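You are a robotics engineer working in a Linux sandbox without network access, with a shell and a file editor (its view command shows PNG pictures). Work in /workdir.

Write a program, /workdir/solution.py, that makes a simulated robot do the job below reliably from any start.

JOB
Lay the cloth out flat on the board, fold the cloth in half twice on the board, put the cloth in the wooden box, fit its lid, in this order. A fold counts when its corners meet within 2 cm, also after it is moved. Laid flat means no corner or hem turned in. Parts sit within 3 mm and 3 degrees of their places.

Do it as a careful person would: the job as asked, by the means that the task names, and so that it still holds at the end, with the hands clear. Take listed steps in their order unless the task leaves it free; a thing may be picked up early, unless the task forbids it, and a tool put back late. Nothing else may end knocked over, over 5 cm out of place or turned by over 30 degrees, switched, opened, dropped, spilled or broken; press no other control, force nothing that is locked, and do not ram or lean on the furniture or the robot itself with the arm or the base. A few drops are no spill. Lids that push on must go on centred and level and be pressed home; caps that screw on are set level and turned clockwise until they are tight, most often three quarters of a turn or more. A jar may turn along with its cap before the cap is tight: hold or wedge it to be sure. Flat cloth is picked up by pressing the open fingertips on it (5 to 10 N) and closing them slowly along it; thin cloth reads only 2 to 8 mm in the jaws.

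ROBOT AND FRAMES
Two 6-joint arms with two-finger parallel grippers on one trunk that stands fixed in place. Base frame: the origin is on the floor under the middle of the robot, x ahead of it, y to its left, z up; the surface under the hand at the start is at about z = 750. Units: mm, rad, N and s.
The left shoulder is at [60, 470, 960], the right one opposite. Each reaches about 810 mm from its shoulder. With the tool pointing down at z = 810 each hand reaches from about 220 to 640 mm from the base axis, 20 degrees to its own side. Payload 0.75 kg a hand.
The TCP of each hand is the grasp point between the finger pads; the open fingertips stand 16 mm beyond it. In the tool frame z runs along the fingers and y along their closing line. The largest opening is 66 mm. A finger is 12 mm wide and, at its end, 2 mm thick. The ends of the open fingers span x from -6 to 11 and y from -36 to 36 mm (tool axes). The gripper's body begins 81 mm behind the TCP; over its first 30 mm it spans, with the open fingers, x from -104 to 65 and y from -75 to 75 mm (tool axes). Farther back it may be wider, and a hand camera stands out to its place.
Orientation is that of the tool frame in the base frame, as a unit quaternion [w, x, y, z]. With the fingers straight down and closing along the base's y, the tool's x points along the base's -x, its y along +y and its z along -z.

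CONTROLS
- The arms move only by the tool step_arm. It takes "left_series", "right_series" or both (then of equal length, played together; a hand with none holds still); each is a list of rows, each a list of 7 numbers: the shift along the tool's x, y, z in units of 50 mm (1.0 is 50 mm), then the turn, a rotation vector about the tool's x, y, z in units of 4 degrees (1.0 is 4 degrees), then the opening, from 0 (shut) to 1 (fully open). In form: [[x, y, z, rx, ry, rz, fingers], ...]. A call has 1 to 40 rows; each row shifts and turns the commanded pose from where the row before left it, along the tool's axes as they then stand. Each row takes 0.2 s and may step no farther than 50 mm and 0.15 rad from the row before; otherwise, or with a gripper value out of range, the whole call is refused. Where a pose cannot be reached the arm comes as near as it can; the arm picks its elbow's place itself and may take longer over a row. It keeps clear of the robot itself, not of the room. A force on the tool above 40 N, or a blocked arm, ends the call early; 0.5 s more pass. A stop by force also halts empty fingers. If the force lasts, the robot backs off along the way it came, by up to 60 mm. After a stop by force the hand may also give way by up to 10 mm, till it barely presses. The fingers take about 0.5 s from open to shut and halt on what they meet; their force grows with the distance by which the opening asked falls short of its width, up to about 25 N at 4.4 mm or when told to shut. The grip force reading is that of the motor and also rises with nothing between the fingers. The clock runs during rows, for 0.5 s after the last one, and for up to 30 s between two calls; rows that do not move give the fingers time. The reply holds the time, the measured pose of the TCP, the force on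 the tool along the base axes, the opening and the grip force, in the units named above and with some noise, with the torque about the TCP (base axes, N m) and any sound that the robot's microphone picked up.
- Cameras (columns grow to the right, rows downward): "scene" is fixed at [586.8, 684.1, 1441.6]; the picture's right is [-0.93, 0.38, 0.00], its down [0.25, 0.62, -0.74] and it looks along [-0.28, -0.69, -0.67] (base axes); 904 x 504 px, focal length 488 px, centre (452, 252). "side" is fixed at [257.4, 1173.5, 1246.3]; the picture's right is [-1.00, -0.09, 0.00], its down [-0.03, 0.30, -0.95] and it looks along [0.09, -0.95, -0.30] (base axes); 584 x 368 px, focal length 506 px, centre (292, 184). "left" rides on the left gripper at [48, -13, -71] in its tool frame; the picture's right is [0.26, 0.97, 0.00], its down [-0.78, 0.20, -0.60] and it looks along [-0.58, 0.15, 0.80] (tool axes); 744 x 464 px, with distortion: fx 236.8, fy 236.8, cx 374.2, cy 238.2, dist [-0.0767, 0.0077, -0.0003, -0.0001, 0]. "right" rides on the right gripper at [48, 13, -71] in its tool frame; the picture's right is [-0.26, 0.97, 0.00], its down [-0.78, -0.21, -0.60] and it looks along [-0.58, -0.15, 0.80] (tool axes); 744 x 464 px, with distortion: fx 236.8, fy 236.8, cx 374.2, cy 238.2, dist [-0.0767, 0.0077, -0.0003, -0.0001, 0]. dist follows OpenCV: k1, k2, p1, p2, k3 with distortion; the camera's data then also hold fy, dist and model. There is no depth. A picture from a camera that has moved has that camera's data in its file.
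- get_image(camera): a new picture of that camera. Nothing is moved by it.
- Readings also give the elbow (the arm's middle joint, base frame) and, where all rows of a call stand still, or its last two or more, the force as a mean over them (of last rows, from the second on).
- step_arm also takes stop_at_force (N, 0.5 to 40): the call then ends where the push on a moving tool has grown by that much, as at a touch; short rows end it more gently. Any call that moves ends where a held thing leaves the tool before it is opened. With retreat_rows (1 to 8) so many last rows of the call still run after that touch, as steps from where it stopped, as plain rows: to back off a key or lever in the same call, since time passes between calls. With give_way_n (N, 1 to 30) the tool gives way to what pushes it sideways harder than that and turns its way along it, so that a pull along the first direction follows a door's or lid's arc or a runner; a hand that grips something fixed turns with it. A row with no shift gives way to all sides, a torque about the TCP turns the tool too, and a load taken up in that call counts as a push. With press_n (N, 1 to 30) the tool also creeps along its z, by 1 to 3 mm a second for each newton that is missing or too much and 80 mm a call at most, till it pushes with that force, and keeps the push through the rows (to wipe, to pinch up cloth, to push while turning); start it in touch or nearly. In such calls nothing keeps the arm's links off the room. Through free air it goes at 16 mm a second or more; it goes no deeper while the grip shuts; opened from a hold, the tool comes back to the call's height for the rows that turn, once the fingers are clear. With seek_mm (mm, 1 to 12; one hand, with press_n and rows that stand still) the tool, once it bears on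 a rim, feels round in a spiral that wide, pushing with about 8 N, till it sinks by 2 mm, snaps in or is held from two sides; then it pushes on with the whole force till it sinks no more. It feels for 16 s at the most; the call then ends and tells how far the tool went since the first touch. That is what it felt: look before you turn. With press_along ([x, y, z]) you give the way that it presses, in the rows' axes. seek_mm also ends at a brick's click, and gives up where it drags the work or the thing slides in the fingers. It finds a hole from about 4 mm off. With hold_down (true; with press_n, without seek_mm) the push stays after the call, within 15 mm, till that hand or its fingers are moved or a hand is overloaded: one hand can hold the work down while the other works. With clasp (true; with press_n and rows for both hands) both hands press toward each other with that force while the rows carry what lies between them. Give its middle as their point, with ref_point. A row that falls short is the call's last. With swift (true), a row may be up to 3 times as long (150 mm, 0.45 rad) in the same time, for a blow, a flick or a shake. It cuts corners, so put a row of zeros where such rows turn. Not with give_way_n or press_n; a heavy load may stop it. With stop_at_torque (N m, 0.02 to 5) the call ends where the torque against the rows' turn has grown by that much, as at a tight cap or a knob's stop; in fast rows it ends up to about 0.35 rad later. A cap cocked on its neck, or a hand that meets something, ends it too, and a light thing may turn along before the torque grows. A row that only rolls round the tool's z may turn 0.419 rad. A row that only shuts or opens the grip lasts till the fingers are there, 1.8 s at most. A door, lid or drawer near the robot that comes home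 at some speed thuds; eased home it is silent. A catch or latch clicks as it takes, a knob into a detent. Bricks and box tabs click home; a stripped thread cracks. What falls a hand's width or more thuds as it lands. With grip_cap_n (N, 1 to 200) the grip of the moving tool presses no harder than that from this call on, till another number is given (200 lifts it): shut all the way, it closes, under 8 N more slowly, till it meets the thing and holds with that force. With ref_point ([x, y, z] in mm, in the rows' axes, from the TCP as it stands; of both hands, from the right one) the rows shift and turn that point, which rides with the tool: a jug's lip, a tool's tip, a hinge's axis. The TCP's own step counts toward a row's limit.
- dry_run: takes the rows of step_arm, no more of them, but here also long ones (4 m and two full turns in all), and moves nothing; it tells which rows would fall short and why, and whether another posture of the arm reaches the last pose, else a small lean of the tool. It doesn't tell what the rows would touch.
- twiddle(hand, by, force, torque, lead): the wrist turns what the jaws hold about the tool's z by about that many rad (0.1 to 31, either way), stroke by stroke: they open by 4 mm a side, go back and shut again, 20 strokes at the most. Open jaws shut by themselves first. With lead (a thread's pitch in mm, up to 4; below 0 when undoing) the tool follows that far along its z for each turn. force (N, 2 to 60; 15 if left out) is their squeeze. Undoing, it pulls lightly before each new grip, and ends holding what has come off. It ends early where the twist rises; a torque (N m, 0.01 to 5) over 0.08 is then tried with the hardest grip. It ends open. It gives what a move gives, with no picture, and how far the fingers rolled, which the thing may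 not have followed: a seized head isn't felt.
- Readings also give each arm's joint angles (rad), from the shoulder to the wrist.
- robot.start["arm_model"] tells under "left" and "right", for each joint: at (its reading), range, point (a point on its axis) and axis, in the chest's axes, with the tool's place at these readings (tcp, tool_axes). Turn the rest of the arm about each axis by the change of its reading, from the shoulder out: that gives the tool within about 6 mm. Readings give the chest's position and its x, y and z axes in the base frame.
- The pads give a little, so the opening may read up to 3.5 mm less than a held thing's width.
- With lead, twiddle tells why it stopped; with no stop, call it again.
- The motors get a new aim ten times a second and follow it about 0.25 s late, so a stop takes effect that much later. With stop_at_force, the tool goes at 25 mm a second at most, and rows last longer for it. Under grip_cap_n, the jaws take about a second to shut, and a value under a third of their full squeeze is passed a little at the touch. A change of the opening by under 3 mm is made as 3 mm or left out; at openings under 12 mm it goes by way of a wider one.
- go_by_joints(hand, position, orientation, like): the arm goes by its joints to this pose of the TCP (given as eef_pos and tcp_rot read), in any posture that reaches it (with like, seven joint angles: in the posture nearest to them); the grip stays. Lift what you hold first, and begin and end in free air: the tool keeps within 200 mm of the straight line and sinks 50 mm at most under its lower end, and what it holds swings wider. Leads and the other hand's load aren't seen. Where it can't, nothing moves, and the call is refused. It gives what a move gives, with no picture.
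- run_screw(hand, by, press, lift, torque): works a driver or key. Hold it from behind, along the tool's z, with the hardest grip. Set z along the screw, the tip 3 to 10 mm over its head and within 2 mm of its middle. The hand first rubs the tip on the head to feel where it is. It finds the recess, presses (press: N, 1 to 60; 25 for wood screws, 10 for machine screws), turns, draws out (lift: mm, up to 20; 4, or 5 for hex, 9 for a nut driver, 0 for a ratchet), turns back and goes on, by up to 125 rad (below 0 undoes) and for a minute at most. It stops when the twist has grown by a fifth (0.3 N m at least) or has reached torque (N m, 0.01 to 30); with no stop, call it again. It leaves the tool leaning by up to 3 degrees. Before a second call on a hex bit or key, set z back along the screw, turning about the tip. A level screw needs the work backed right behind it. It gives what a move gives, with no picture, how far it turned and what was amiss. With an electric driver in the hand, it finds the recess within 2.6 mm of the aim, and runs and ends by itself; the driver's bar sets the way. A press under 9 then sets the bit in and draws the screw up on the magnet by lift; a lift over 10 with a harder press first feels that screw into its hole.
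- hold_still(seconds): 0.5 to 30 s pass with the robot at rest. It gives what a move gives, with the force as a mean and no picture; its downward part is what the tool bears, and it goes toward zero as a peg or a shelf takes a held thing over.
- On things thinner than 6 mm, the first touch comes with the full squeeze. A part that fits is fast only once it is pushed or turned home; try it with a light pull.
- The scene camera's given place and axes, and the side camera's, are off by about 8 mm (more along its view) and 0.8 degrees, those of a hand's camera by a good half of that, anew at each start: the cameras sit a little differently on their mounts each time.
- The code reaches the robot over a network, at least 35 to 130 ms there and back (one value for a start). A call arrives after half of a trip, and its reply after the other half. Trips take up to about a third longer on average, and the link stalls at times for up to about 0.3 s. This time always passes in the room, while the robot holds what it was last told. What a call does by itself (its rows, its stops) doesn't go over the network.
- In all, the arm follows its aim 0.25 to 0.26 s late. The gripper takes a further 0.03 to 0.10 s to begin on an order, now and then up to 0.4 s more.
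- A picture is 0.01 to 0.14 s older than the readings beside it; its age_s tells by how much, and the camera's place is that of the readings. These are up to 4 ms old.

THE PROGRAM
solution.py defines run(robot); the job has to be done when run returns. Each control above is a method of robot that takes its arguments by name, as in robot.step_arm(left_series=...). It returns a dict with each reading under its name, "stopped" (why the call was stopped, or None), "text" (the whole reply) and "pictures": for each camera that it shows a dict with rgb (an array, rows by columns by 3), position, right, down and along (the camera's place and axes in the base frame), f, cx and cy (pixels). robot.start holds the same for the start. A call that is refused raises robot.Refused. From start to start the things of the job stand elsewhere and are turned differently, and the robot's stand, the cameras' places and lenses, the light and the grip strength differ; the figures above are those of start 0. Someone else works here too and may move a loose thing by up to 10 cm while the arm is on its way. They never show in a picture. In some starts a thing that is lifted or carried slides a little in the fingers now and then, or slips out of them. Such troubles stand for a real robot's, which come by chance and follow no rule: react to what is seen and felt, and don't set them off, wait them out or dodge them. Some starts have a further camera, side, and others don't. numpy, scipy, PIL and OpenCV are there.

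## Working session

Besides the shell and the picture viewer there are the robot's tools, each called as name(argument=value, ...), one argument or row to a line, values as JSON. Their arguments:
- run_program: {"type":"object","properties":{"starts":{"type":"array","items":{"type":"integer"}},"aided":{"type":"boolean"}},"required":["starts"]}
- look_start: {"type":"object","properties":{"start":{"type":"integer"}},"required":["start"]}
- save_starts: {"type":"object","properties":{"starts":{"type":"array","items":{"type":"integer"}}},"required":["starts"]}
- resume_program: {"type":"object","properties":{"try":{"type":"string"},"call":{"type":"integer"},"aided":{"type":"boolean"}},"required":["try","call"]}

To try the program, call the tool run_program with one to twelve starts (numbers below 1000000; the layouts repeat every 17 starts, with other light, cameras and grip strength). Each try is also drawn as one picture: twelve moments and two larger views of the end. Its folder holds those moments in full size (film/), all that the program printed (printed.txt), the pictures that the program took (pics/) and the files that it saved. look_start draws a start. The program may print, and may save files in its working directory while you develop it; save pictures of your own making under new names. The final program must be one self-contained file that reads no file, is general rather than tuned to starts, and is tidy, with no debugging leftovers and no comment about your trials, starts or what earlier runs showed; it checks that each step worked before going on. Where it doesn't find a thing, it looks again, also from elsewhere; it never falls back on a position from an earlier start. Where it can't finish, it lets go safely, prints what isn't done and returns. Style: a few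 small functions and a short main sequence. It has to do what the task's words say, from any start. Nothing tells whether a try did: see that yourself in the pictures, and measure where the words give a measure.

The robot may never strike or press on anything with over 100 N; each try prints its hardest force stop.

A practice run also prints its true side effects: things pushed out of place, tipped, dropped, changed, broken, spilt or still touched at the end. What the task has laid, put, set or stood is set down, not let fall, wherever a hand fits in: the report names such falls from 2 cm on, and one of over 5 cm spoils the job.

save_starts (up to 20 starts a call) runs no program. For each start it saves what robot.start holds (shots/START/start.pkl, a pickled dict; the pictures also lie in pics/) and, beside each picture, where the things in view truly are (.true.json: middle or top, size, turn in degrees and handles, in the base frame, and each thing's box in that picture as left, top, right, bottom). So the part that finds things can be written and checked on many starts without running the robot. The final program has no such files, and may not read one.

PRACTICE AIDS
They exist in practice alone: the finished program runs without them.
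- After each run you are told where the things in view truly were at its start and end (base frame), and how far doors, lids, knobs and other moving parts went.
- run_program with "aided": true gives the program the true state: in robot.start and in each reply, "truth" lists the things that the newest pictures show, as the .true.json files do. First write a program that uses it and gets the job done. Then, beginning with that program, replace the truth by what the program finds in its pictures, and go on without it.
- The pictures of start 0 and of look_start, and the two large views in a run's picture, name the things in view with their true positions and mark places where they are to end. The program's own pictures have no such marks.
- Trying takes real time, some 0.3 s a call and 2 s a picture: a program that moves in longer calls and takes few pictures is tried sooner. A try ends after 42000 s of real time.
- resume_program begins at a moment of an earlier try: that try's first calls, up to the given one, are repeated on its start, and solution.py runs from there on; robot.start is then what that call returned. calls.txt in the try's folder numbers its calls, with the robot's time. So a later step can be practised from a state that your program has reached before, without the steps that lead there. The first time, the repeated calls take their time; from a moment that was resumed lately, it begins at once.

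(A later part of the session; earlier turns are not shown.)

run_program(
  starts=[0,1,2,3,5,6,7,8,9,11,13,16],
  aided=true,
)

```text
start 0: the program ran to its end; ended at 73 s after 45 calls; force stops 0; side effects: paste cloth is still touched; picture: runs/008_start0/film.png
truly, at the start (base frame, mm): cloth middle [456.0, 279.0, 765.0], its own corners [[426.0, 346.0, 745.0], [372.0, 281.0, 751.0], [552.0, 269.0, 745.0], [464.0, 349.0, 746.0]], 23% lying open; board top [398.0, -69.0, 750.0], turned -91.0 degrees; cloth box top [301.0, -417.0, 750.0], turned -91.0 degrees; wooden lid middle [562.0, -417.0, 766.0], turned -73.0 degrees; wooden box middle [301.0, -417.0, 767.0], turned -91.0 degrees
truly, at the end (base frame, mm): cloth middle [375.0, 91.0, 761.0], its own corners [[430.0, 102.0, 752.0], [409.0, -108.0, 751.0], [441.0, 34.0, 751.0], [370.0, 261.0, 764.0]], 42% lying open; board top [398.0, -69.0, 750.0], turned -91.0 degrees; cloth box top [301.0, -417.0, 750.0], turned -91.0 degrees; wooden lid middle [562.0, -417.0, 766.0], turned -73.0 degrees; wooden box middle [301.0, -417.0, 767.0], turned -91.0 degrees; clove jar middle [770.0, 273.0, 799.0], turned -96.0 degrees; myrrh jar middle [768.0, 178.0, 782.0], turned -111.0 degrees; sandal jar middle [790.0, 358.0, 791.0], turned -90.0 degrees
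calibrated 742 [ 0.7  0.   0.7 -0.7 -0.1  0.3 -0.4  0.1]
#18 t=15.0 real=58 Square(centre=array([401.5, -74.7, 749.2]), yaw=np.float64(-0.02241387362993176)) [398.0, -69.0, 750.0] -91.0 -1.2842203615346603 [[426, 346, 745], [372, 281, 751], [552, 269, 745], [464, 349, 746]] open=0.23 top=820.0
#27 t=42.3 real=99 pinched [(3.3, 7.6)] [[424, 346, 745], [371, 281, 750], [552, 269, 745], [473, 327, 746]] open=0.23 top=815.0
#28 t=47.0 real=113 hang 2.7 6.6 [[361, -202, 879], [465, -246, 770], [447, -139, 916], [429, -161, 1163]] open=0.14 top=1182.0
#31 t=52.5 real=131 laid [[388, 139, 751], [369, -127, 751], [450, 33, 752], [360, 257, 763]] open=0.47 top=779.0
#34 t=57.2 real=144 hang 2.4 5.9 [[466, -147, 872], [432, -198, 751], [473, -217, 885], [438, -161, 1149]] open=0.13 top=1164.0
#37 t=62.6 real=159 laid [[402, 94, 751], [411, -105, 751], [443, 29, 751], [362, 269, 755]] open=0.46 top=785.0
#40 t=67.4 real=170 hang 2.4 5.9 [[499, -153, 880], [415, -216, 751], [505, -222, 879], [446, -163, 1153]] open=0.17 top=1160.0
#43 t=72.8 real=180 laid [[430, 102, 752], [409, -108, 751], [441, 34, 751], [370, 261, 764]] open=0.42 top=787.0

start 1: the program crashed; ended at 41 s after 27 calls; force stops 0; side effects: paste cloth is still touched; picture: runs/008_start1/film.png
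truly, at the start (base frame, mm): cloth middle [465.0, 190.0, 755.0], its own corners [[426.0, 253.0, 739.0], [370.0, 185.0, 748.0], [577.0, 173.0, 739.0], [466.0, 266.0, 740.0]], 26% lying open; board top [434.0, -149.0, 744.0], turned -91.0 degrees; cloth box top [337.0, -497.0, 744.0], turned -91.0 degrees; wooden lid middle [604.0, -496.0, 760.0], turned 99.0 degrees; wooden box middle [337.0, -497.0, 760.0], turned -91.0 degrees
truly, at the end (base frame, mm): cloth middle [465.0, 190.0, 755.0], its own corners [[426.0, 253.0, 739.0], [370.0, 185.0, 748.0], [577.0, 173.0, 739.0], [477.0, 249.0, 738.0]], 25% lying open; board top [434.0, -149.0, 744.0], turned -91.0 degrees; cloth box top [337.0, -497.0, 744.0], turned -91.0 degrees; wooden lid middle [604.0, -496.0, 760.0], turned 99.0 degrees; wooden box middle [337.0, -497.0, 760.0], turned -91.0 degrees; clove jar middle [806.0, 193.0, 793.0], turned -96.0 degrees; sandal jar middle [826.0, 279.0, 785.0], turned -91.0 degrees; myrrh jar middle [803.0, 99.0, 776.0], turned -111.0 degrees; juniper jar middle [816.0, -3.0, 785.0], turned -103.0 degrees
calibrated 700 [ 0.5  0.3  0.5  0.5 -0.1 -0.3 -0.5  0.2]
#18 t=14.9 real=55 Square(centre=array([ 437.2, -146.6,  744.7]), yaw=np.float64(-0.02393773630503361)) [434.0, -149.0, 744.0] -91.0 -1.3715312613755117 [[426, 253, 739], [370, 185, 748], [577, 173, 739], [466, 266, 740]] open=0.26 top=800.0
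#27 t=41.4 real=81 pinched [(8.3, 3.0)] [[426, 253, 739], [370, 185, 748], [577, 173, 739], [477, 249, 738]] open=0.25 top=800.0
Traceback (most recent call last):
  File "solution.py", line 491, in run
    rig.move({L:[Step(L.goal.tip+UP*70),P(150,330),P(300,430),P(430,420)]}); spy.say('hang',L.width,L.squeeze); rig.look(R); rig.scene()
                                                              ~^^^^^^^^^
  File "solution.py", line 490, in <lambda>
    P=lambda s,z: L.step_to(end-d*s+UP*z,yaw)
                  ~~~~~~~~~^^^^^^^^^^^^^^^^^^
  File "solution.py", line 127, in step_to
    raise Trouble(f"the {self.name} hand does not reach {np.round(tip)}")
<run_path>.Trouble: the left hand does not reach [ 460. -241. 1165.]

start 2: the program ran to its end; ended at 68 s after 45 calls; force stops 0; side effects: paste cloth is still touched; picture: runs/008_start2/film.png
truly, at the start (base frame, mm): cloth middle [427.0, 351.0, 755.0], its own corners [[405.0, 417.0, 734.0], [342.0, 364.0, 741.0], [535.0, 308.0, 734.0], [442.0, 409.0, 734.0]], 22% lying open; board top [421.0, -32.0, 739.0], turned -91.0 degrees; cloth box top [324.0, -381.0, 739.0], turned -91.0 degrees; wooden lid middle [600.0, -383.0, 755.0], turned -117.0 degrees; wooden box middle [324.0, -381.0, 755.0], turned -91.0 degrees
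truly, at the end (base frame, mm): cloth middle [431.0, 119.0, 747.0], its own corners [[351.0, 89.0, 740.0], [563.0, -47.0, 742.0], [297.0, 21.0, 741.0], [389.0, 291.0, 750.0]], 59% lying open; board top [421.0, -32.0, 739.0], turned -91.0 degrees; cloth box top [324.0, -381.0, 739.0], turned -91.0 degrees; wooden lid middle [600.0, -383.0, 755.0], turned -117.0 degrees; wooden box middle [324.0, -381.0, 755.0], turned -91.0 degrees; clove jar middle [792.0, 311.0, 788.0], turned -96.0 degrees; myrrh jar middle [790.0, 216.0, 771.0], turned -111.0 degrees; sandal jar middle [812.0, 396.0, 780.0], turned -90.0 degrees
calibrated 711 [ 0.7 -0.1  0.3  0.8  0.4 -0.2 -0.5  0. ]
#18 t=14.8 real=59 Square(centre=array([421. , -33.9, 738.1]), yaw=np.float64(-0.019431884222087917)) [421.0, -32.0, 739.0] -91.0 -1.1133649539124926 [[405, 417, 734], [342, 364, 741], [535, 308, 734], [442, 409, 734]] open=0.22 top=821.0
#27 t=36.6 real=82 pinched [(2.3, 25.4)] [[404, 418, 734], [340, 365, 741], [535, 308, 734], [451, 391, 734]] open=0.22 top=792.0
#28 t=41.4 real=100 hang 1.9 24.7 [[387, -214, 882], [471, -204, 751], [455, -143, 882], [460, -132, 1138]] open=0.15 top=1160.0
#31 t=47.0 real=113 laid [[331, 116, 740], [423, -58, 740], [492, 45, 740], [383, 303, 745]] open=0.39 top=772.0
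#34 t=51.6 real=123 hang 2.3 25.0 [[463, -95, 861], [453, -125, 746], [484, -183, 892], [464, -128, 1143]] open=0.15 top=1163.0
#37 t=57.3 real=135 laid [[348, 135, 740], [452, -62, 740], [458, 52, 747], [390, 300, 753]] open=0.44 top=768.0
#40 t=61.9 real=146 hang 2.3 25.2 [[488, -121, 861], [453, -165, 744], [452, -191, 889], [461, -136, 1151]] open=0.15 top=1161.0
#43 t=67.5 real=158 laid [[351, 89, 740], [563, -47, 742], [297, 21, 741], [389, 291, 751]] open=0.59 top=779.0

start 3: the program crashed; ended at 38 s after 29 calls; force stops 0; side effects: paste cloth is still touched; picture: runs/008_start3/film.png
truly, at the start (base frame, mm): cloth middle [487.0, 199.0, 766.0], its own corners [[453.0, 255.0, 745.0], [396.0, 208.0, 755.0], [607.0, 171.0, 745.0], [484.0, 267.0, 747.0]], 25% lying open; board top [454.0, -141.0, 750.0], turned -91.0 degrees; cloth box top [360.0, -490.0, 750.0], turned -91.0 degrees; wooden lid middle [607.0, -522.0, 766.0], turned 91.0 degrees; wooden box middle [360.0, -490.0, 767.0], turned -91.0 degrees
truly, at the end (base frame, mm): cloth middle [487.0, 202.0, 760.0], its own corners [[449.0, 258.0, 745.0], [389.0, 213.0, 756.0], [607.0, 171.0, 745.0], [498.0, 271.0, 746.0]], 25% lying open; board top [454.0, -141.0, 750.0], turned -91.0 degrees; cloth box top [360.0, -490.0, 750.0], turned -91.0 degrees; wooden lid middle [607.0, -522.0, 766.0], turned 91.0 degrees; wooden box middle [360.0, -490.0, 767.0], turned -91.0 degrees; clove jar middle [822.0, 205.0, 799.0], turned -96.0 degrees; sandal jar middle [841.0, 290.0, 791.0], turned -90.0 degrees; myrrh jar middle [821.0, 110.0, 782.0], turned -110.0 degrees; juniper jar middle [834.0, 9.0, 791.0], turned -102.0 degrees
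calibrated 718 [ 1.   0.1  0.2  0.4  0.3  0.5 -0.5 -0.2]
#18 t=14.3 real=59 Square(centre=array([ 455.2, -140.4,  748.8]), yaw=np.float64(-0.018220658511411265)) [454.0, -141.0, 750.0] -91.0 -1.0439668326529865 [[453, 255, 745], [396, 208, 755], [607, 171, 745], [484, 267, 747]] open=0.25 top=813.0
#29 t=38.5 real=86 pinched [(7.0, 15.9)] [[449, 258, 745], [389, 213, 756], [607, 171, 745], [498, 271, 746]] open=0.25 top=805.0
Traceback (most recent call last):
  File "solution.py", line 491, in run
    rig.move({L:[Step(L.goal.tip+UP*70),P(150,330),P(300,430),P(430,420)]}); spy.say('hang',L.width,L.squeeze); rig.look(R); rig.scene()
                                                              ~^^^^^^^^^
  File "solution.py", line 490, in <lambda>
    P=lambda s,z: L.step_to(end-d*s+UP*z,yaw)
                  ~~~~~~~~~^^^^^^^^^^^^^^^^^^
  File "solution.py", line 127, in step_to
    raise Trouble(f"the {self.name} hand does not reach {np.round(tip)}")
<run_path>.Trouble: the left hand does not reach [ 478. -234. 1169.]

start 5: the program ran to its end; ended at 73 s after 45 calls; force stops 0; side effects: paste cloth is still touched; picture: runs/008_start5/film.png
truly, at the start (base frame, mm): cloth middle [425.0, 282.0, 755.0], its own corners [[371.0, 321.0, 740.0], [341.0, 250.0, 742.0], [534.0, 302.0, 740.0], [398.0, 356.0, 741.0]], 24% lying open; board top [431.0, -74.0, 745.0], turned -85.0 degrees; cloth box top [370.0, -430.0, 745.0], turned -85.0 degrees; wooden lid middle [656.0, -426.0, 761.0], turned 100.0 degrees; wooden box middle [370.0, -430.0, 761.0], turned -85.0 degrees
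truly, at the end (base frame, mm): cloth middle [396.0, 80.0, 754.0], its own corners [[347.0, 75.0, 747.0], [496.0, -113.0, 746.0], [372.0, 76.0, 746.0], [361.0, 247.0, 755.0]], 59% lying open; board top [431.0, -74.0, 745.0], turned -85.0 degrees; cloth box top [370.0, -430.0, 745.0], turned -85.0 degrees; wooden lid middle [656.0, -426.0, 761.0], turned 100.0 degrees; wooden box middle [370.0, -430.0, 761.0], turned -85.0 degrees; clove jar middle [765.0, 305.0, 794.0], turned -90.0 degrees; myrrh jar middle [773.0, 211.0, 777.0], turned -105.0 degrees; sandal jar middle [776.0, 392.0, 786.0], turned -85.0 degrees
calibrated 687 [ 0.9  0.4 -0.   0.3  0.1 -0.2 -0.7  0.5]
#18 t=15.1 real=63 Square(centre=array([429.3, -81.5, 744.3]), yaw=np.float64(0.0805240940110711)) [431.0, -74.0, 745.0] -85.0 4.613690735949043 [[371, 321, 740], [341, 250, 742], [534, 302, 740], [398, 356, 741]] open=0.24 top=790.0
#27 t=39.0 real=80 pinched [(2.4, 33.4)] [[371, 321, 740], [341, 250, 742], [535, 302, 740], [418, 340, 740]] open=0.24 top=790.0
#28 t=44.2 real=96 hang 1.9 33.2 [[461, -248, 858], [517, -140, 752], [552, -157, 917], [474, -171, 1140]] open=0.14 top=1159.0
#31 t=50.0 real=117 laid [[317, 81, 746], [446, -76, 746], [462, 74, 747], [352, 256, 754]] open=0.41 top=782.0
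#34 t=55.3 real=131 hang 1.9 32.6 [[482, -182, 856], [490, -220, 753], [362, -206, 914], [481, -175, 1146]] open=0.15 top=1163.0
#37 t=61.1 real=145 laid [[345, 30, 753], [469, -89, 746], [395, 93, 746], [356, 250, 758]] open=0.47 top=779.0
#40 t=66.7 real=160 hang 1.9 32.6 [[452, -176, 857], [471, -215, 746], [486, -115, 889], [481, -173, 1150]] open=0.15 top=1157.0
#43 t=72.5 real=174 laid [[347, 75, 747], [496, -113, 746], [372, 76, 746], [362, 247, 756]] open=0.6 top=777.0

start 6: the program crashed; ended at 41 s after 27 calls; force stops 0; side effects: paste cloth is still touched; picture: runs/008_start6/film.png
truly, at the start (base frame, mm): cloth middle [356.0, 301.0, 768.0], its own corners [[333.0, 369.0, 747.0], [271.0, 315.0, 758.0], [458.0, 265.0, 748.0], [373.0, 369.0, 750.0]], 23% lying open; board top [438.0, -94.0, 752.0], turned -84.0 degrees; cloth box top [384.0, -452.0, 752.0], turned -84.0 degrees; wooden lid middle [663.0, -409.0, 768.0], turned -90.0 degrees; wooden box middle [384.0, -452.0, 769.0], turned -84.0 degrees
truly, at the end (base frame, mm): cloth middle [358.0, 303.0, 766.0], its own corners [[334.0, 372.0, 747.0], [270.0, 314.0, 758.0], [459.0, 265.0, 748.0], [394.0, 360.0, 747.0]], 23% lying open; board top [438.0, -94.0, 752.0], turned -84.0 degrees; cloth box top [384.0, -452.0, 752.0], turned -84.0 degrees; wooden lid middle [663.0, -409.0, 768.0], turned -90.0 degrees; wooden box middle [384.0, -452.0, 769.0], turned -84.0 degrees; clove jar middle [765.0, 291.0, 801.0], turned -89.0 degrees; sandal jar middle [774.0, 378.0, 793.0], turned -83.0 degrees; myrrh jar middle [774.0, 197.0, 784.0], turned -104.0 degrees
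calibrated 679 [ 0.2  0.4  0.1  0.1  0.2 -0.3 -0.5  0.7]
#18 t=14.6 real=51 Square(centre=array([441.4, -95.4, 753.1]), yaw=np.float64(0.09563723082705809)) [438.0, -94.0, 752.0] -84.0 5.47960969070888 [[333, 369, 747], [271, 315, 758], [458, 265, 748], [373, 369, 750]] open=0.23 top=823.0
#27 t=41.1 real=79 pinched [(2.0, 13.5)] [[334, 372, 747], [270, 314, 758], [459, 265, 748], [394, 360, 747]] open=0.23 top=812.0
Traceback (most recent call last):
  File "solution.py", line 491, in run
    rig.move({L:[Step(L.goal.tip+UP*70),P(150,330),P(300,430),P(430,420)]}); spy.say('hang',L.width,L.squeeze); rig.look(R); rig.scene()
                                                              ~^^^^^^^^^
  File "solution.py", line 490, in <lambda>
    P=lambda s,z: L.step_to(end-d*s+UP*z,yaw)
                  ~~~~~~~~~^^^^^^^^^^^^^^^^^^
  File "solution.py", line 127, in step_to
    raise Trouble(f"the {self.name} hand does not reach {np.round(tip)}")
<run_path>.Trouble: the left hand does not reach [ 475. -186. 1173.]

start 7: the program ran to its end; ended at 74 s after 45 calls; force stops 0; side effects: paste cloth is still touched; picture: runs/008_start7/film.png
truly, at the start (base frame, mm): cloth middle [321.0, 296.0, 769.0], its own corners [[306.0, 359.0, 750.0], [242.0, 328.0, 757.0], [417.0, 240.0, 752.0], [363.0, 367.0, 752.0]], 25% lying open; board top [369.0, -66.0, 756.0], turned -90.0 degrees; cloth box top [282.0, -415.0, 755.0], turned -90.0 degrees; wooden lid middle [532.0, -469.0, 771.0], turned 93.0 degrees; wooden box middle [282.0, -415.0, 772.0], turned -90.0 degrees
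truly, at the end (base frame, mm): cloth middle [358.0, 106.0, 769.0], its own corners [[324.0, 182.0, 750.0], [444.0, -78.0, 759.0], [278.0, 109.0, 757.0], [329.0, 265.0, 769.0]], 42% lying open; board top [369.0, -66.0, 756.0], turned -90.0 degrees; cloth box top [282.0, -415.0, 755.0], turned -90.0 degrees; wooden lid middle [532.0, -469.0, 771.0], turned 93.0 degrees; wooden box middle [282.0, -415.0, 772.0], turned -90.0 degrees; clove jar middle [735.0, 282.0, 804.0], turned -95.0 degrees; myrrh jar middle [735.0, 188.0, 787.0], turned -110.0 degrees; sandal jar middle [754.0, 368.0, 796.0], turned -90.0 degrees
calibrated 576 [ 0.3  0.4 -0.2 -0.3  0.2 -0.5  0.1  0.2]
#18 t=16.1 real=40 Square(centre=array([365.6, -64.5, 758.3]), yaw=np.float64(0.003429361586453425)) [369.0, -66.0, 756.0] -90.0 0.19648794532806965 [[306, 359, 750], [242, 328, 757], [417, 240, 752], [363, 367, 752]] open=0.25 top=819.0
#27 t=41.2 real=77 pinched [(3.1, 5.7)] [[306, 359, 750], [242, 328, 757], [417, 240, 752], [366, 344, 750]] open=0.25 top=821.0
#28 t=45.8 real=89 hang 2.8 5.3 [[389, -186, 879], [452, -235, 763], [381, -161, 910], [394, -162, 1150]] open=0.18 top=1174.0
#31 t=51.9 real=104 laid [[325, 106, 757], [396, -113, 756], [358, 115, 756], [314, 269, 769]] open=0.67 top=789.0
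#34 t=56.4 real=114 hang 2.4 4.5 [[397, -176, 869], [458, -221, 768], [404, -191, 922], [402, -158, 1154]] open=0.19 top=1180.0
#37 t=62.5 real=127 laid [[370, 137, 756], [370, -91, 756], [334, 91, 758], [323, 272, 766]] open=0.57 top=787.0
#40 t=67.3 real=137 hang 2.4 4.4 [[397, -120, 865], [431, -265, 764], [360, -98, 910], [404, -163, 1158]] open=0.18 top=1174.0
#43 t=73.3 real=149 laid [[324, 182, 750], [444, -79, 759], [278, 109, 757], [329, 265, 769]] open=0.42 top=803.0

start 8: the program ran to its end; ended at 68 s after 48 calls; force stops 1, the hardest at 44 N; side effects: paste cloth is still touched; picture: runs/008_start8/film.png
truly, at the start (base frame, mm): cloth middle [284.0, 316.0, 748.0], its own corners [[249.0, 375.0, 731.0], [190.0, 322.0, 741.0], [388.0, 297.0, 731.0], [300.0, 395.0, 731.0]], 23% lying open; board top [380.0, -14.0, 736.0], turned -86.0 degrees; cloth box top [314.0, -369.0, 736.0], turned -86.0 degrees; wooden lid middle [559.0, -381.0, 752.0], turned 7.0 degrees; wooden box middle [314.0, -369.0, 753.0], turned -86.0 degrees
truly, at the end (base frame, mm): cloth middle [284.0, 321.0, 746.0], its own corners [[248.0, 375.0, 731.0], [189.0, 323.0, 742.0], [391.0, 300.0, 731.0], [294.0, 405.0, 732.0]], 25% lying open; board top [380.0, -14.0, 736.0], turned -86.0 degrees; cloth box top [314.0, -369.0, 736.0], turned -86.0 degrees; wooden lid middle [559.0, -381.0, 752.0], turned 7.0 degrees; wooden box middle [314.0, -369.0, 753.0], turned -86.0 degrees; clove jar middle [720.0, 360.0, 785.0], turned -91.0 degrees; myrrh jar middle [727.0, 265.0, 768.0], turned -106.0 degrees; sandal jar middle [733.0, 447.0, 777.0], turned -85.0 degrees
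calibrated 656 [ 0.6  0.1 -0.1  0.1  0.2 -0.  -0.8  0.4]
#18 t=14.4 real=48 Square(centre=array([375.6, -12.5, 732.1]), yaw=np.float64(0.06359207656876943)) [380.0, -14.0, 736.0] -86.0 3.643557597863262 [[249, 375, 731], [190, 322, 741], [388, 297, 731], [300, 395, 731]] open=0.23 top=791.0
#30 t=37.6 real=72 pinched [(0.0, 21.3)] [[248, 375, 731], [189, 324, 742], [391, 300, 731], [300, 401, 732]] open=0.24 top=789.0
#31 t=42.4 real=77 hang 0.0 21.3 [[248, 375, 731], [189, 323, 742], [391, 300, 731], [294, 403, 732]] open=0.25 top=791.0
#34 t=47.9 real=82 laid [[248, 375, 731], [189, 323, 742], [391, 300, 731], [294, 404, 732]] open=0.25 top=789.0
#37 t=52.2 real=87 hang 0.0 20.6 [[248, 375, 731], [189, 323, 742], [391, 300, 731], [294, 404, 732]] open=0.25 top=791.0
#40 t=57.7 real=93 laid [[248, 375, 731], [189, 323, 742], [391, 300, 731], [294, 405, 732]] open=0.25 top=789.0
#43 t=62.3 real=98 hang 0.0 21.2 [[248, 375, 731], [189, 323, 742], [391, 300, 731], [294, 404, 732]] open=0.25 top=791.0
#46 t=67.9 real=105 laid [[248, 375, 731], [189, 323, 742], [391, 300, 731], [294, 405, 732]] open=0.25 top=791.0

start 9: the program ran to its end; ended at 74 s after 45 calls; force stops 0; side effects: paste cloth is still touched; picture: runs/008_start9/film.png
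truly, at the start (base frame, mm): cloth middle [389.0, 301.0, 766.0], its own corners [[349.0, 350.0, 752.0], [296.0, 307.0, 751.0], [491.0, 280.0, 749.0], [386.0, 388.0, 749.0]], 29% lying open; board top [394.0, -67.0, 754.0], turned -89.0 degrees; cloth box top [312.0, -419.0, 754.0], turned -89.0 degrees; wooden lid middle [577.0, -407.0, 770.0], turned 165.0 degrees; wooden box middle [312.0, -419.0, 770.0], turned -89.0 degrees
truly, at the end (base frame, mm): cloth middle [382.0, 91.0, 762.0], its own corners [[378.0, 157.0, 751.0], [461.0, -104.0, 755.0], [320.0, 7.0, 762.0], [349.0, 259.0, 764.0]], 46% lying open; board top [394.0, -67.0, 754.0], turned -89.0 degrees; cloth box top [312.0, -419.0, 754.0], turned -89.0 degrees; wooden lid middle [577.0, -407.0, 770.0], turned 165.0 degrees; wooden box middle [312.0, -419.0, 770.0], turned -89.0 degrees; clove jar middle [750.0, 291.0, 803.0], turned -94.0 degrees; myrrh jar middle [752.0, 196.0, 786.0], turned -109.0 degrees; sandal jar middle [767.0, 377.0, 795.0], turned -88.0 degrees
calibrated 702 [ 0.4  0.2  0.1 -0.1  0.6  0.5 -0.5 -0.1]
#18 t=15.1 real=57 Square(centre=array([394.2, -64.5, 754.1]), yaw=np.float64(0.018199496948864996)) [394.0, -67.0, 754.0] -89.0 1.0427543644311832 [[349, 350, 752], [296, 307, 751], [491, 280, 749], [386, 388, 749]] open=0.29 top=816.0
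#27 t=42.1 real=89 pinched [(3.6, 6.0)] [[349, 350, 751], [296, 307, 750], [491, 280, 749], [400, 369, 748]] open=0.29 top=808.0
#28 t=47.3 real=109 hang 2.7 3.4 [[434, -186, 882], [475, -242, 765], [401, -161, 914], [432, -161, 1152]] open=0.18 top=1177.0
#31 t=52.7 real=120 laid [[381, 107, 755], [394, -66, 755], [385, 112, 755], [338, 266, 759]] open=0.63 top=788.0
#34 t=57.6 real=131 hang 2.6 3.5 [[429, -164, 872], [453, -246, 764], [408, -190, 918], [433, -164, 1154]] open=0.18 top=1179.0
#37 t=63.1 real=142 laid [[390, 123, 755], [383, -98, 755], [373, 90, 757], [340, 265, 757]] open=0.61 top=787.0
#40 t=68.2 real=153 hang 2.7 3.3 [[410, -128, 877], [471, -227, 762], [364, -153, 903], [431, -165, 1164]] open=0.16 top=1177.0
#43 t=73.6 real=163 laid [[378, 157, 751], [461, -104, 755], [320, 7, 762], [349, 259, 765]] open=0.46 top=787.0

start 11: the program ran to its end; ended at 71 s after 47 calls; force stops 0; side effects: paste cloth is still touched; picture: runs/008_start11/film.png
truly, at the start (base frame, mm): cloth middle [427.0, 307.0, 763.0], its own corners [[422.0, 394.0, 749.0], [361.0, 345.0, 761.0], [510.0, 234.0, 749.0], [477.0, 372.0, 751.0]], 25% lying open; board top [431.0, -74.0, 754.0], turned -92.0 degrees; cloth box top [329.0, -421.0, 754.0], turned -92.0 degrees; wooden lid middle [579.0, -428.0, 770.0], turned -96.0 degrees; wooden box middle [329.0, -421.0, 770.0], turned -92.0 degrees; sage jar middle [790.0, -243.0, 795.0], turned -90.0 degrees; cassia jar middle [806.0, -330.0, 803.0], turned -111.0 degrees; orris jar middle [802.0, -429.0, 786.0], turned -104.0 degrees
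truly, at the end (base frame, mm): cloth middle [414.0, 84.0, 763.0], its own corners [[374.0, 90.0, 755.0], [464.0, -122.0, 765.0], [423.0, 67.0, 757.0], [401.0, 260.0, 762.0]], 59% lying open; board top [431.0, -74.0, 754.0], turned -92.0 degrees; cloth box top [329.0, -421.0, 754.0], turned -92.0 degrees; wooden lid middle [579.0, -428.0, 770.0], turned -96.0 degrees; wooden box middle [329.0, -421.0, 770.0], turned -92.0 degrees; clove jar middle [807.0, 263.0, 803.0], turned -97.0 degrees; myrrh jar middle [804.0, 168.0, 786.0], turned -112.0 degrees; sandal jar middle [828.0, 348.0, 795.0], turned -91.0 degrees
calibrated 724 [ 0.8  0.1 -0.3 -0.4  0.2  0.  -0.7  0.5]
#18 t=15.8 real=58 Square(centre=array([428.1, -75.4, 752.9]), yaw=np.float64(-0.03519417455569726)) [431.0, -74.0, 754.0] -92.0 -2.0164776654881624 [[422, 394, 749], [361, 345, 761], [510, 234, 749], [477, 372, 751]] open=0.25 top=803.0
#29 t=39.2 real=79 pinched [(2.4, 21.8)] [[422, 396, 749], [361, 345, 761], [510, 234, 749], [475, 351, 748]] open=0.25 top=803.0
#30 t=44.4 real=98 hang 2.2 22.2 [[433, -263, 877], [440, -147, 755], [498, -281, 923], [451, -170, 1147]] open=0.14 top=1172.0
#33 t=50.0 real=113 laid [[361, 40, 755], [478, -84, 755], [399, 1, 756], [387, 266, 761]] open=0.62 top=788.0
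#36 t=54.9 real=126 hang 2.2 22.0 [[421, -179, 863], [447, -269, 764], [452, -99, 911], [461, -170, 1149]] open=0.16 top=1174.0
#39 t=60.5 real=139 laid [[352, 46, 757], [458, -110, 766], [380, 100, 755], [394, 264, 762]] open=0.47 top=805.0
#42 t=65.4 real=151 hang 2.2 22.1 [[458, -161, 864], [452, -215, 755], [467, -198, 907], [462, -173, 1157]] open=0.13 top=1172.0
#45 t=71.0 real=163 laid [[374, 90, 755], [464, -123, 764], [423, 67, 757], [401, 259, 762]] open=0.59 top=786.0

start 13: the program ran to its end; ended at 74 s after 47 calls; force stops 0; side effects: paste cloth is still touched; picture: runs/008_start13/film.png
truly, at the start (base frame, mm): cloth middle [390.0, 260.0, 756.0], its own corners [[355.0, 322.0, 738.0], [307.0, 257.0, 745.0], [493.0, 251.0, 738.0], [411.0, 340.0, 740.0]], 24% lying open; board top [402.0, -98.0, 744.0], turned -87.0 degrees; cloth box top [328.0, -451.0, 743.0], turned -87.0 degrees; wooden lid middle [594.0, -451.0, 759.0], turned -84.0 degrees; wooden box middle [328.0, -451.0, 760.0], turned -87.0 degrees
truly, at the end (base frame, mm): cloth middle [398.0, 61.0, 750.0], its own corners [[324.0, 102.0, 745.0], [474.0, -110.0, 744.0], [409.0, -39.0, 746.0], [351.0, 232.0, 749.0]], 51% lying open; board top [402.0, -98.0, 744.0], turned -87.0 degrees; cloth box top [328.0, -451.0, 743.0], turned -87.0 degrees; wooden lid middle [594.0, -451.0, 759.0], turned -84.0 degrees; wooden box middle [328.0, -451.0, 760.0], turned -87.0 degrees; clove jar middle [750.0, 268.0, 792.0], turned -93.0 degrees; myrrh jar middle [754.0, 174.0, 775.0], turned -107.0 degrees; sandal jar middle [765.0, 355.0, 784.0], turned -87.0 degrees
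calibrated 712 [ 1.1  0.1 -0.  -0.  -0.2 -0.  -0.3 -0.1]
#18 t=14.7 real=57 Square(centre=array([409. , -96. , 742.2]), yaw=np.float64(0.05039955908150237)) [402.0, -98.0, 744.0] -87.0 2.8876820246903256 [[355, 322, 738], [307, 257, 745], [493, 251, 738], [411, 340, 740]] open=0.24 top=798.0
#29 t=41.9 real=101 pinched [(5.0, 5.9)] [[355, 322, 738], [307, 257, 745], [495, 250, 738], [419, 311, 738]] open=0.24 top=793.0
#30 t=47.1 real=112 hang 1.3 30.4 [[381, -280, 886], [425, -220, 744], [432, -179, 862], [430, -189, 1136]] open=0.14 top=1156.0
#33 t=52.5 real=124 laid [[262, 52, 744], [366, -97, 744], [388, -19, 744], [324, 236, 741]] open=0.36 top=776.0
#36 t=57.7 real=135 hang 1.3 31.2 [[392, -183, 860], [453, -189, 744], [483, -204, 875], [450, -185, 1139]] open=0.15 top=1155.0
#39 t=63.1 real=146 laid [[316, 88, 744], [437, -104, 744], [395, -45, 745], [343, 248, 752]] open=0.49 top=773.0
#42 t=68.3 real=157 hang 1.3 31.2 [[431, -153, 861], [449, -184, 744], [437, -236, 865], [453, -197, 1146]] open=0.14 top=1153.0
#45 t=73.7 real=169 laid [[324, 102, 745], [474, -110, 744], [409, -39, 746], [351, 232, 749]] open=0.51 top=773.0

start 16: the program ran to its end; ended at 69 s after 47 calls; force stops 1, the hardest at 44 N; side effects: paste cloth is still touched; picture: runs/008_start16/film.png
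truly, at the start (base frame, mm): cloth middle [297.0, 347.0, 752.0], its own corners [[270.0, 459.0, 736.0], [210.0, 374.0, 743.0], [396.0, 288.0, 736.0], [329.0, 430.0, 736.0]], 28% lying open; board top [384.0, -1.0, 741.0], turned -84.0 degrees; cloth box top [331.0, -359.0, 741.0], turned -84.0 degrees; wooden lid middle [613.0, -424.0, 757.0], turned -168.0 degrees; wooden box middle [331.0, -359.0, 757.0], turned -84.0 degrees
truly, at the end (base frame, mm): cloth middle [350.0, 161.0, 751.0], its own corners [[428.0, 195.0, 742.0], [344.0, 17.0, 742.0], [325.0, 122.0, 749.0], [300.0, 308.0, 756.0]], 43% lying open; board top [384.0, -1.0, 741.0], turned -84.0 degrees; cloth box top [331.0, -359.0, 741.0], turned -84.0 degrees; wooden lid middle [613.0, -424.0, 757.0], turned -168.0 degrees; wooden box middle [331.0, -359.0, 757.0], turned -84.0 degrees; clove jar middle [709.0, 385.0, 790.0], turned -89.0 degrees; myrrh jar middle [719.0, 291.0, 773.0], turned -104.0 degrees; sandal jar middle [718.0, 472.0, 782.0], turned -83.0 degrees
calibrated 653 [ 0.6  0.3 -0.1 -0.2 -0.2 -0.3 -0.7  0.3]
#18 t=14.8 real=56 Square(centre=array([389.5,  -1.9, 739.8]), yaw=np.float64(0.10740246453519553)) [384.0, -1.0, 741.0] -84.0 6.153707927170207 [[270, 459, 736], [210, 374, 743], [396, 288, 736], [329, 430, 736]] open=0.28 top=797.0
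#29 t=38.7 real=79 pinched [(2.5, 17.0)] [[270, 459, 736], [210, 374, 744], [396, 288, 736], [336, 408, 736]] open=0.28 top=793.0
#30 t=43.6 real=94 hang 2.4 17.2 [[400, -54, 869], [466, -164, 745], [395, -86, 888], [428, -90, 1149]] open=0.19 top=1161.0
#33 t=49.0 real=111 laid [[354, 177, 743], [384, -5, 742], [354, 171, 742], [307, 318, 756]] open=0.63 top=774.0
#36 t=53.5 real=121 hang 2.4 17.5 [[447, -105, 864], [492, -127, 756], [451, -107, 906], [425, -94, 1156]] open=0.17 top=1171.0
#39 t=58.9 real=132 laid [[373, 194, 742], [369, -4, 742], [358, 148, 742], [306, 312, 756]] open=0.58 top=774.0
#42 t=63.4 real=144 hang 2.4 16.2 [[473, -115, 875], [437, -155, 754], [415, -132, 904], [416, -97, 1158]] open=0.15 top=1170.0
#45 t=68.7 real=155 laid [[428, 195, 742], [344, 17, 742], [325, 122, 749], [300, 308, 756]] open=0.43 top=782.0
```

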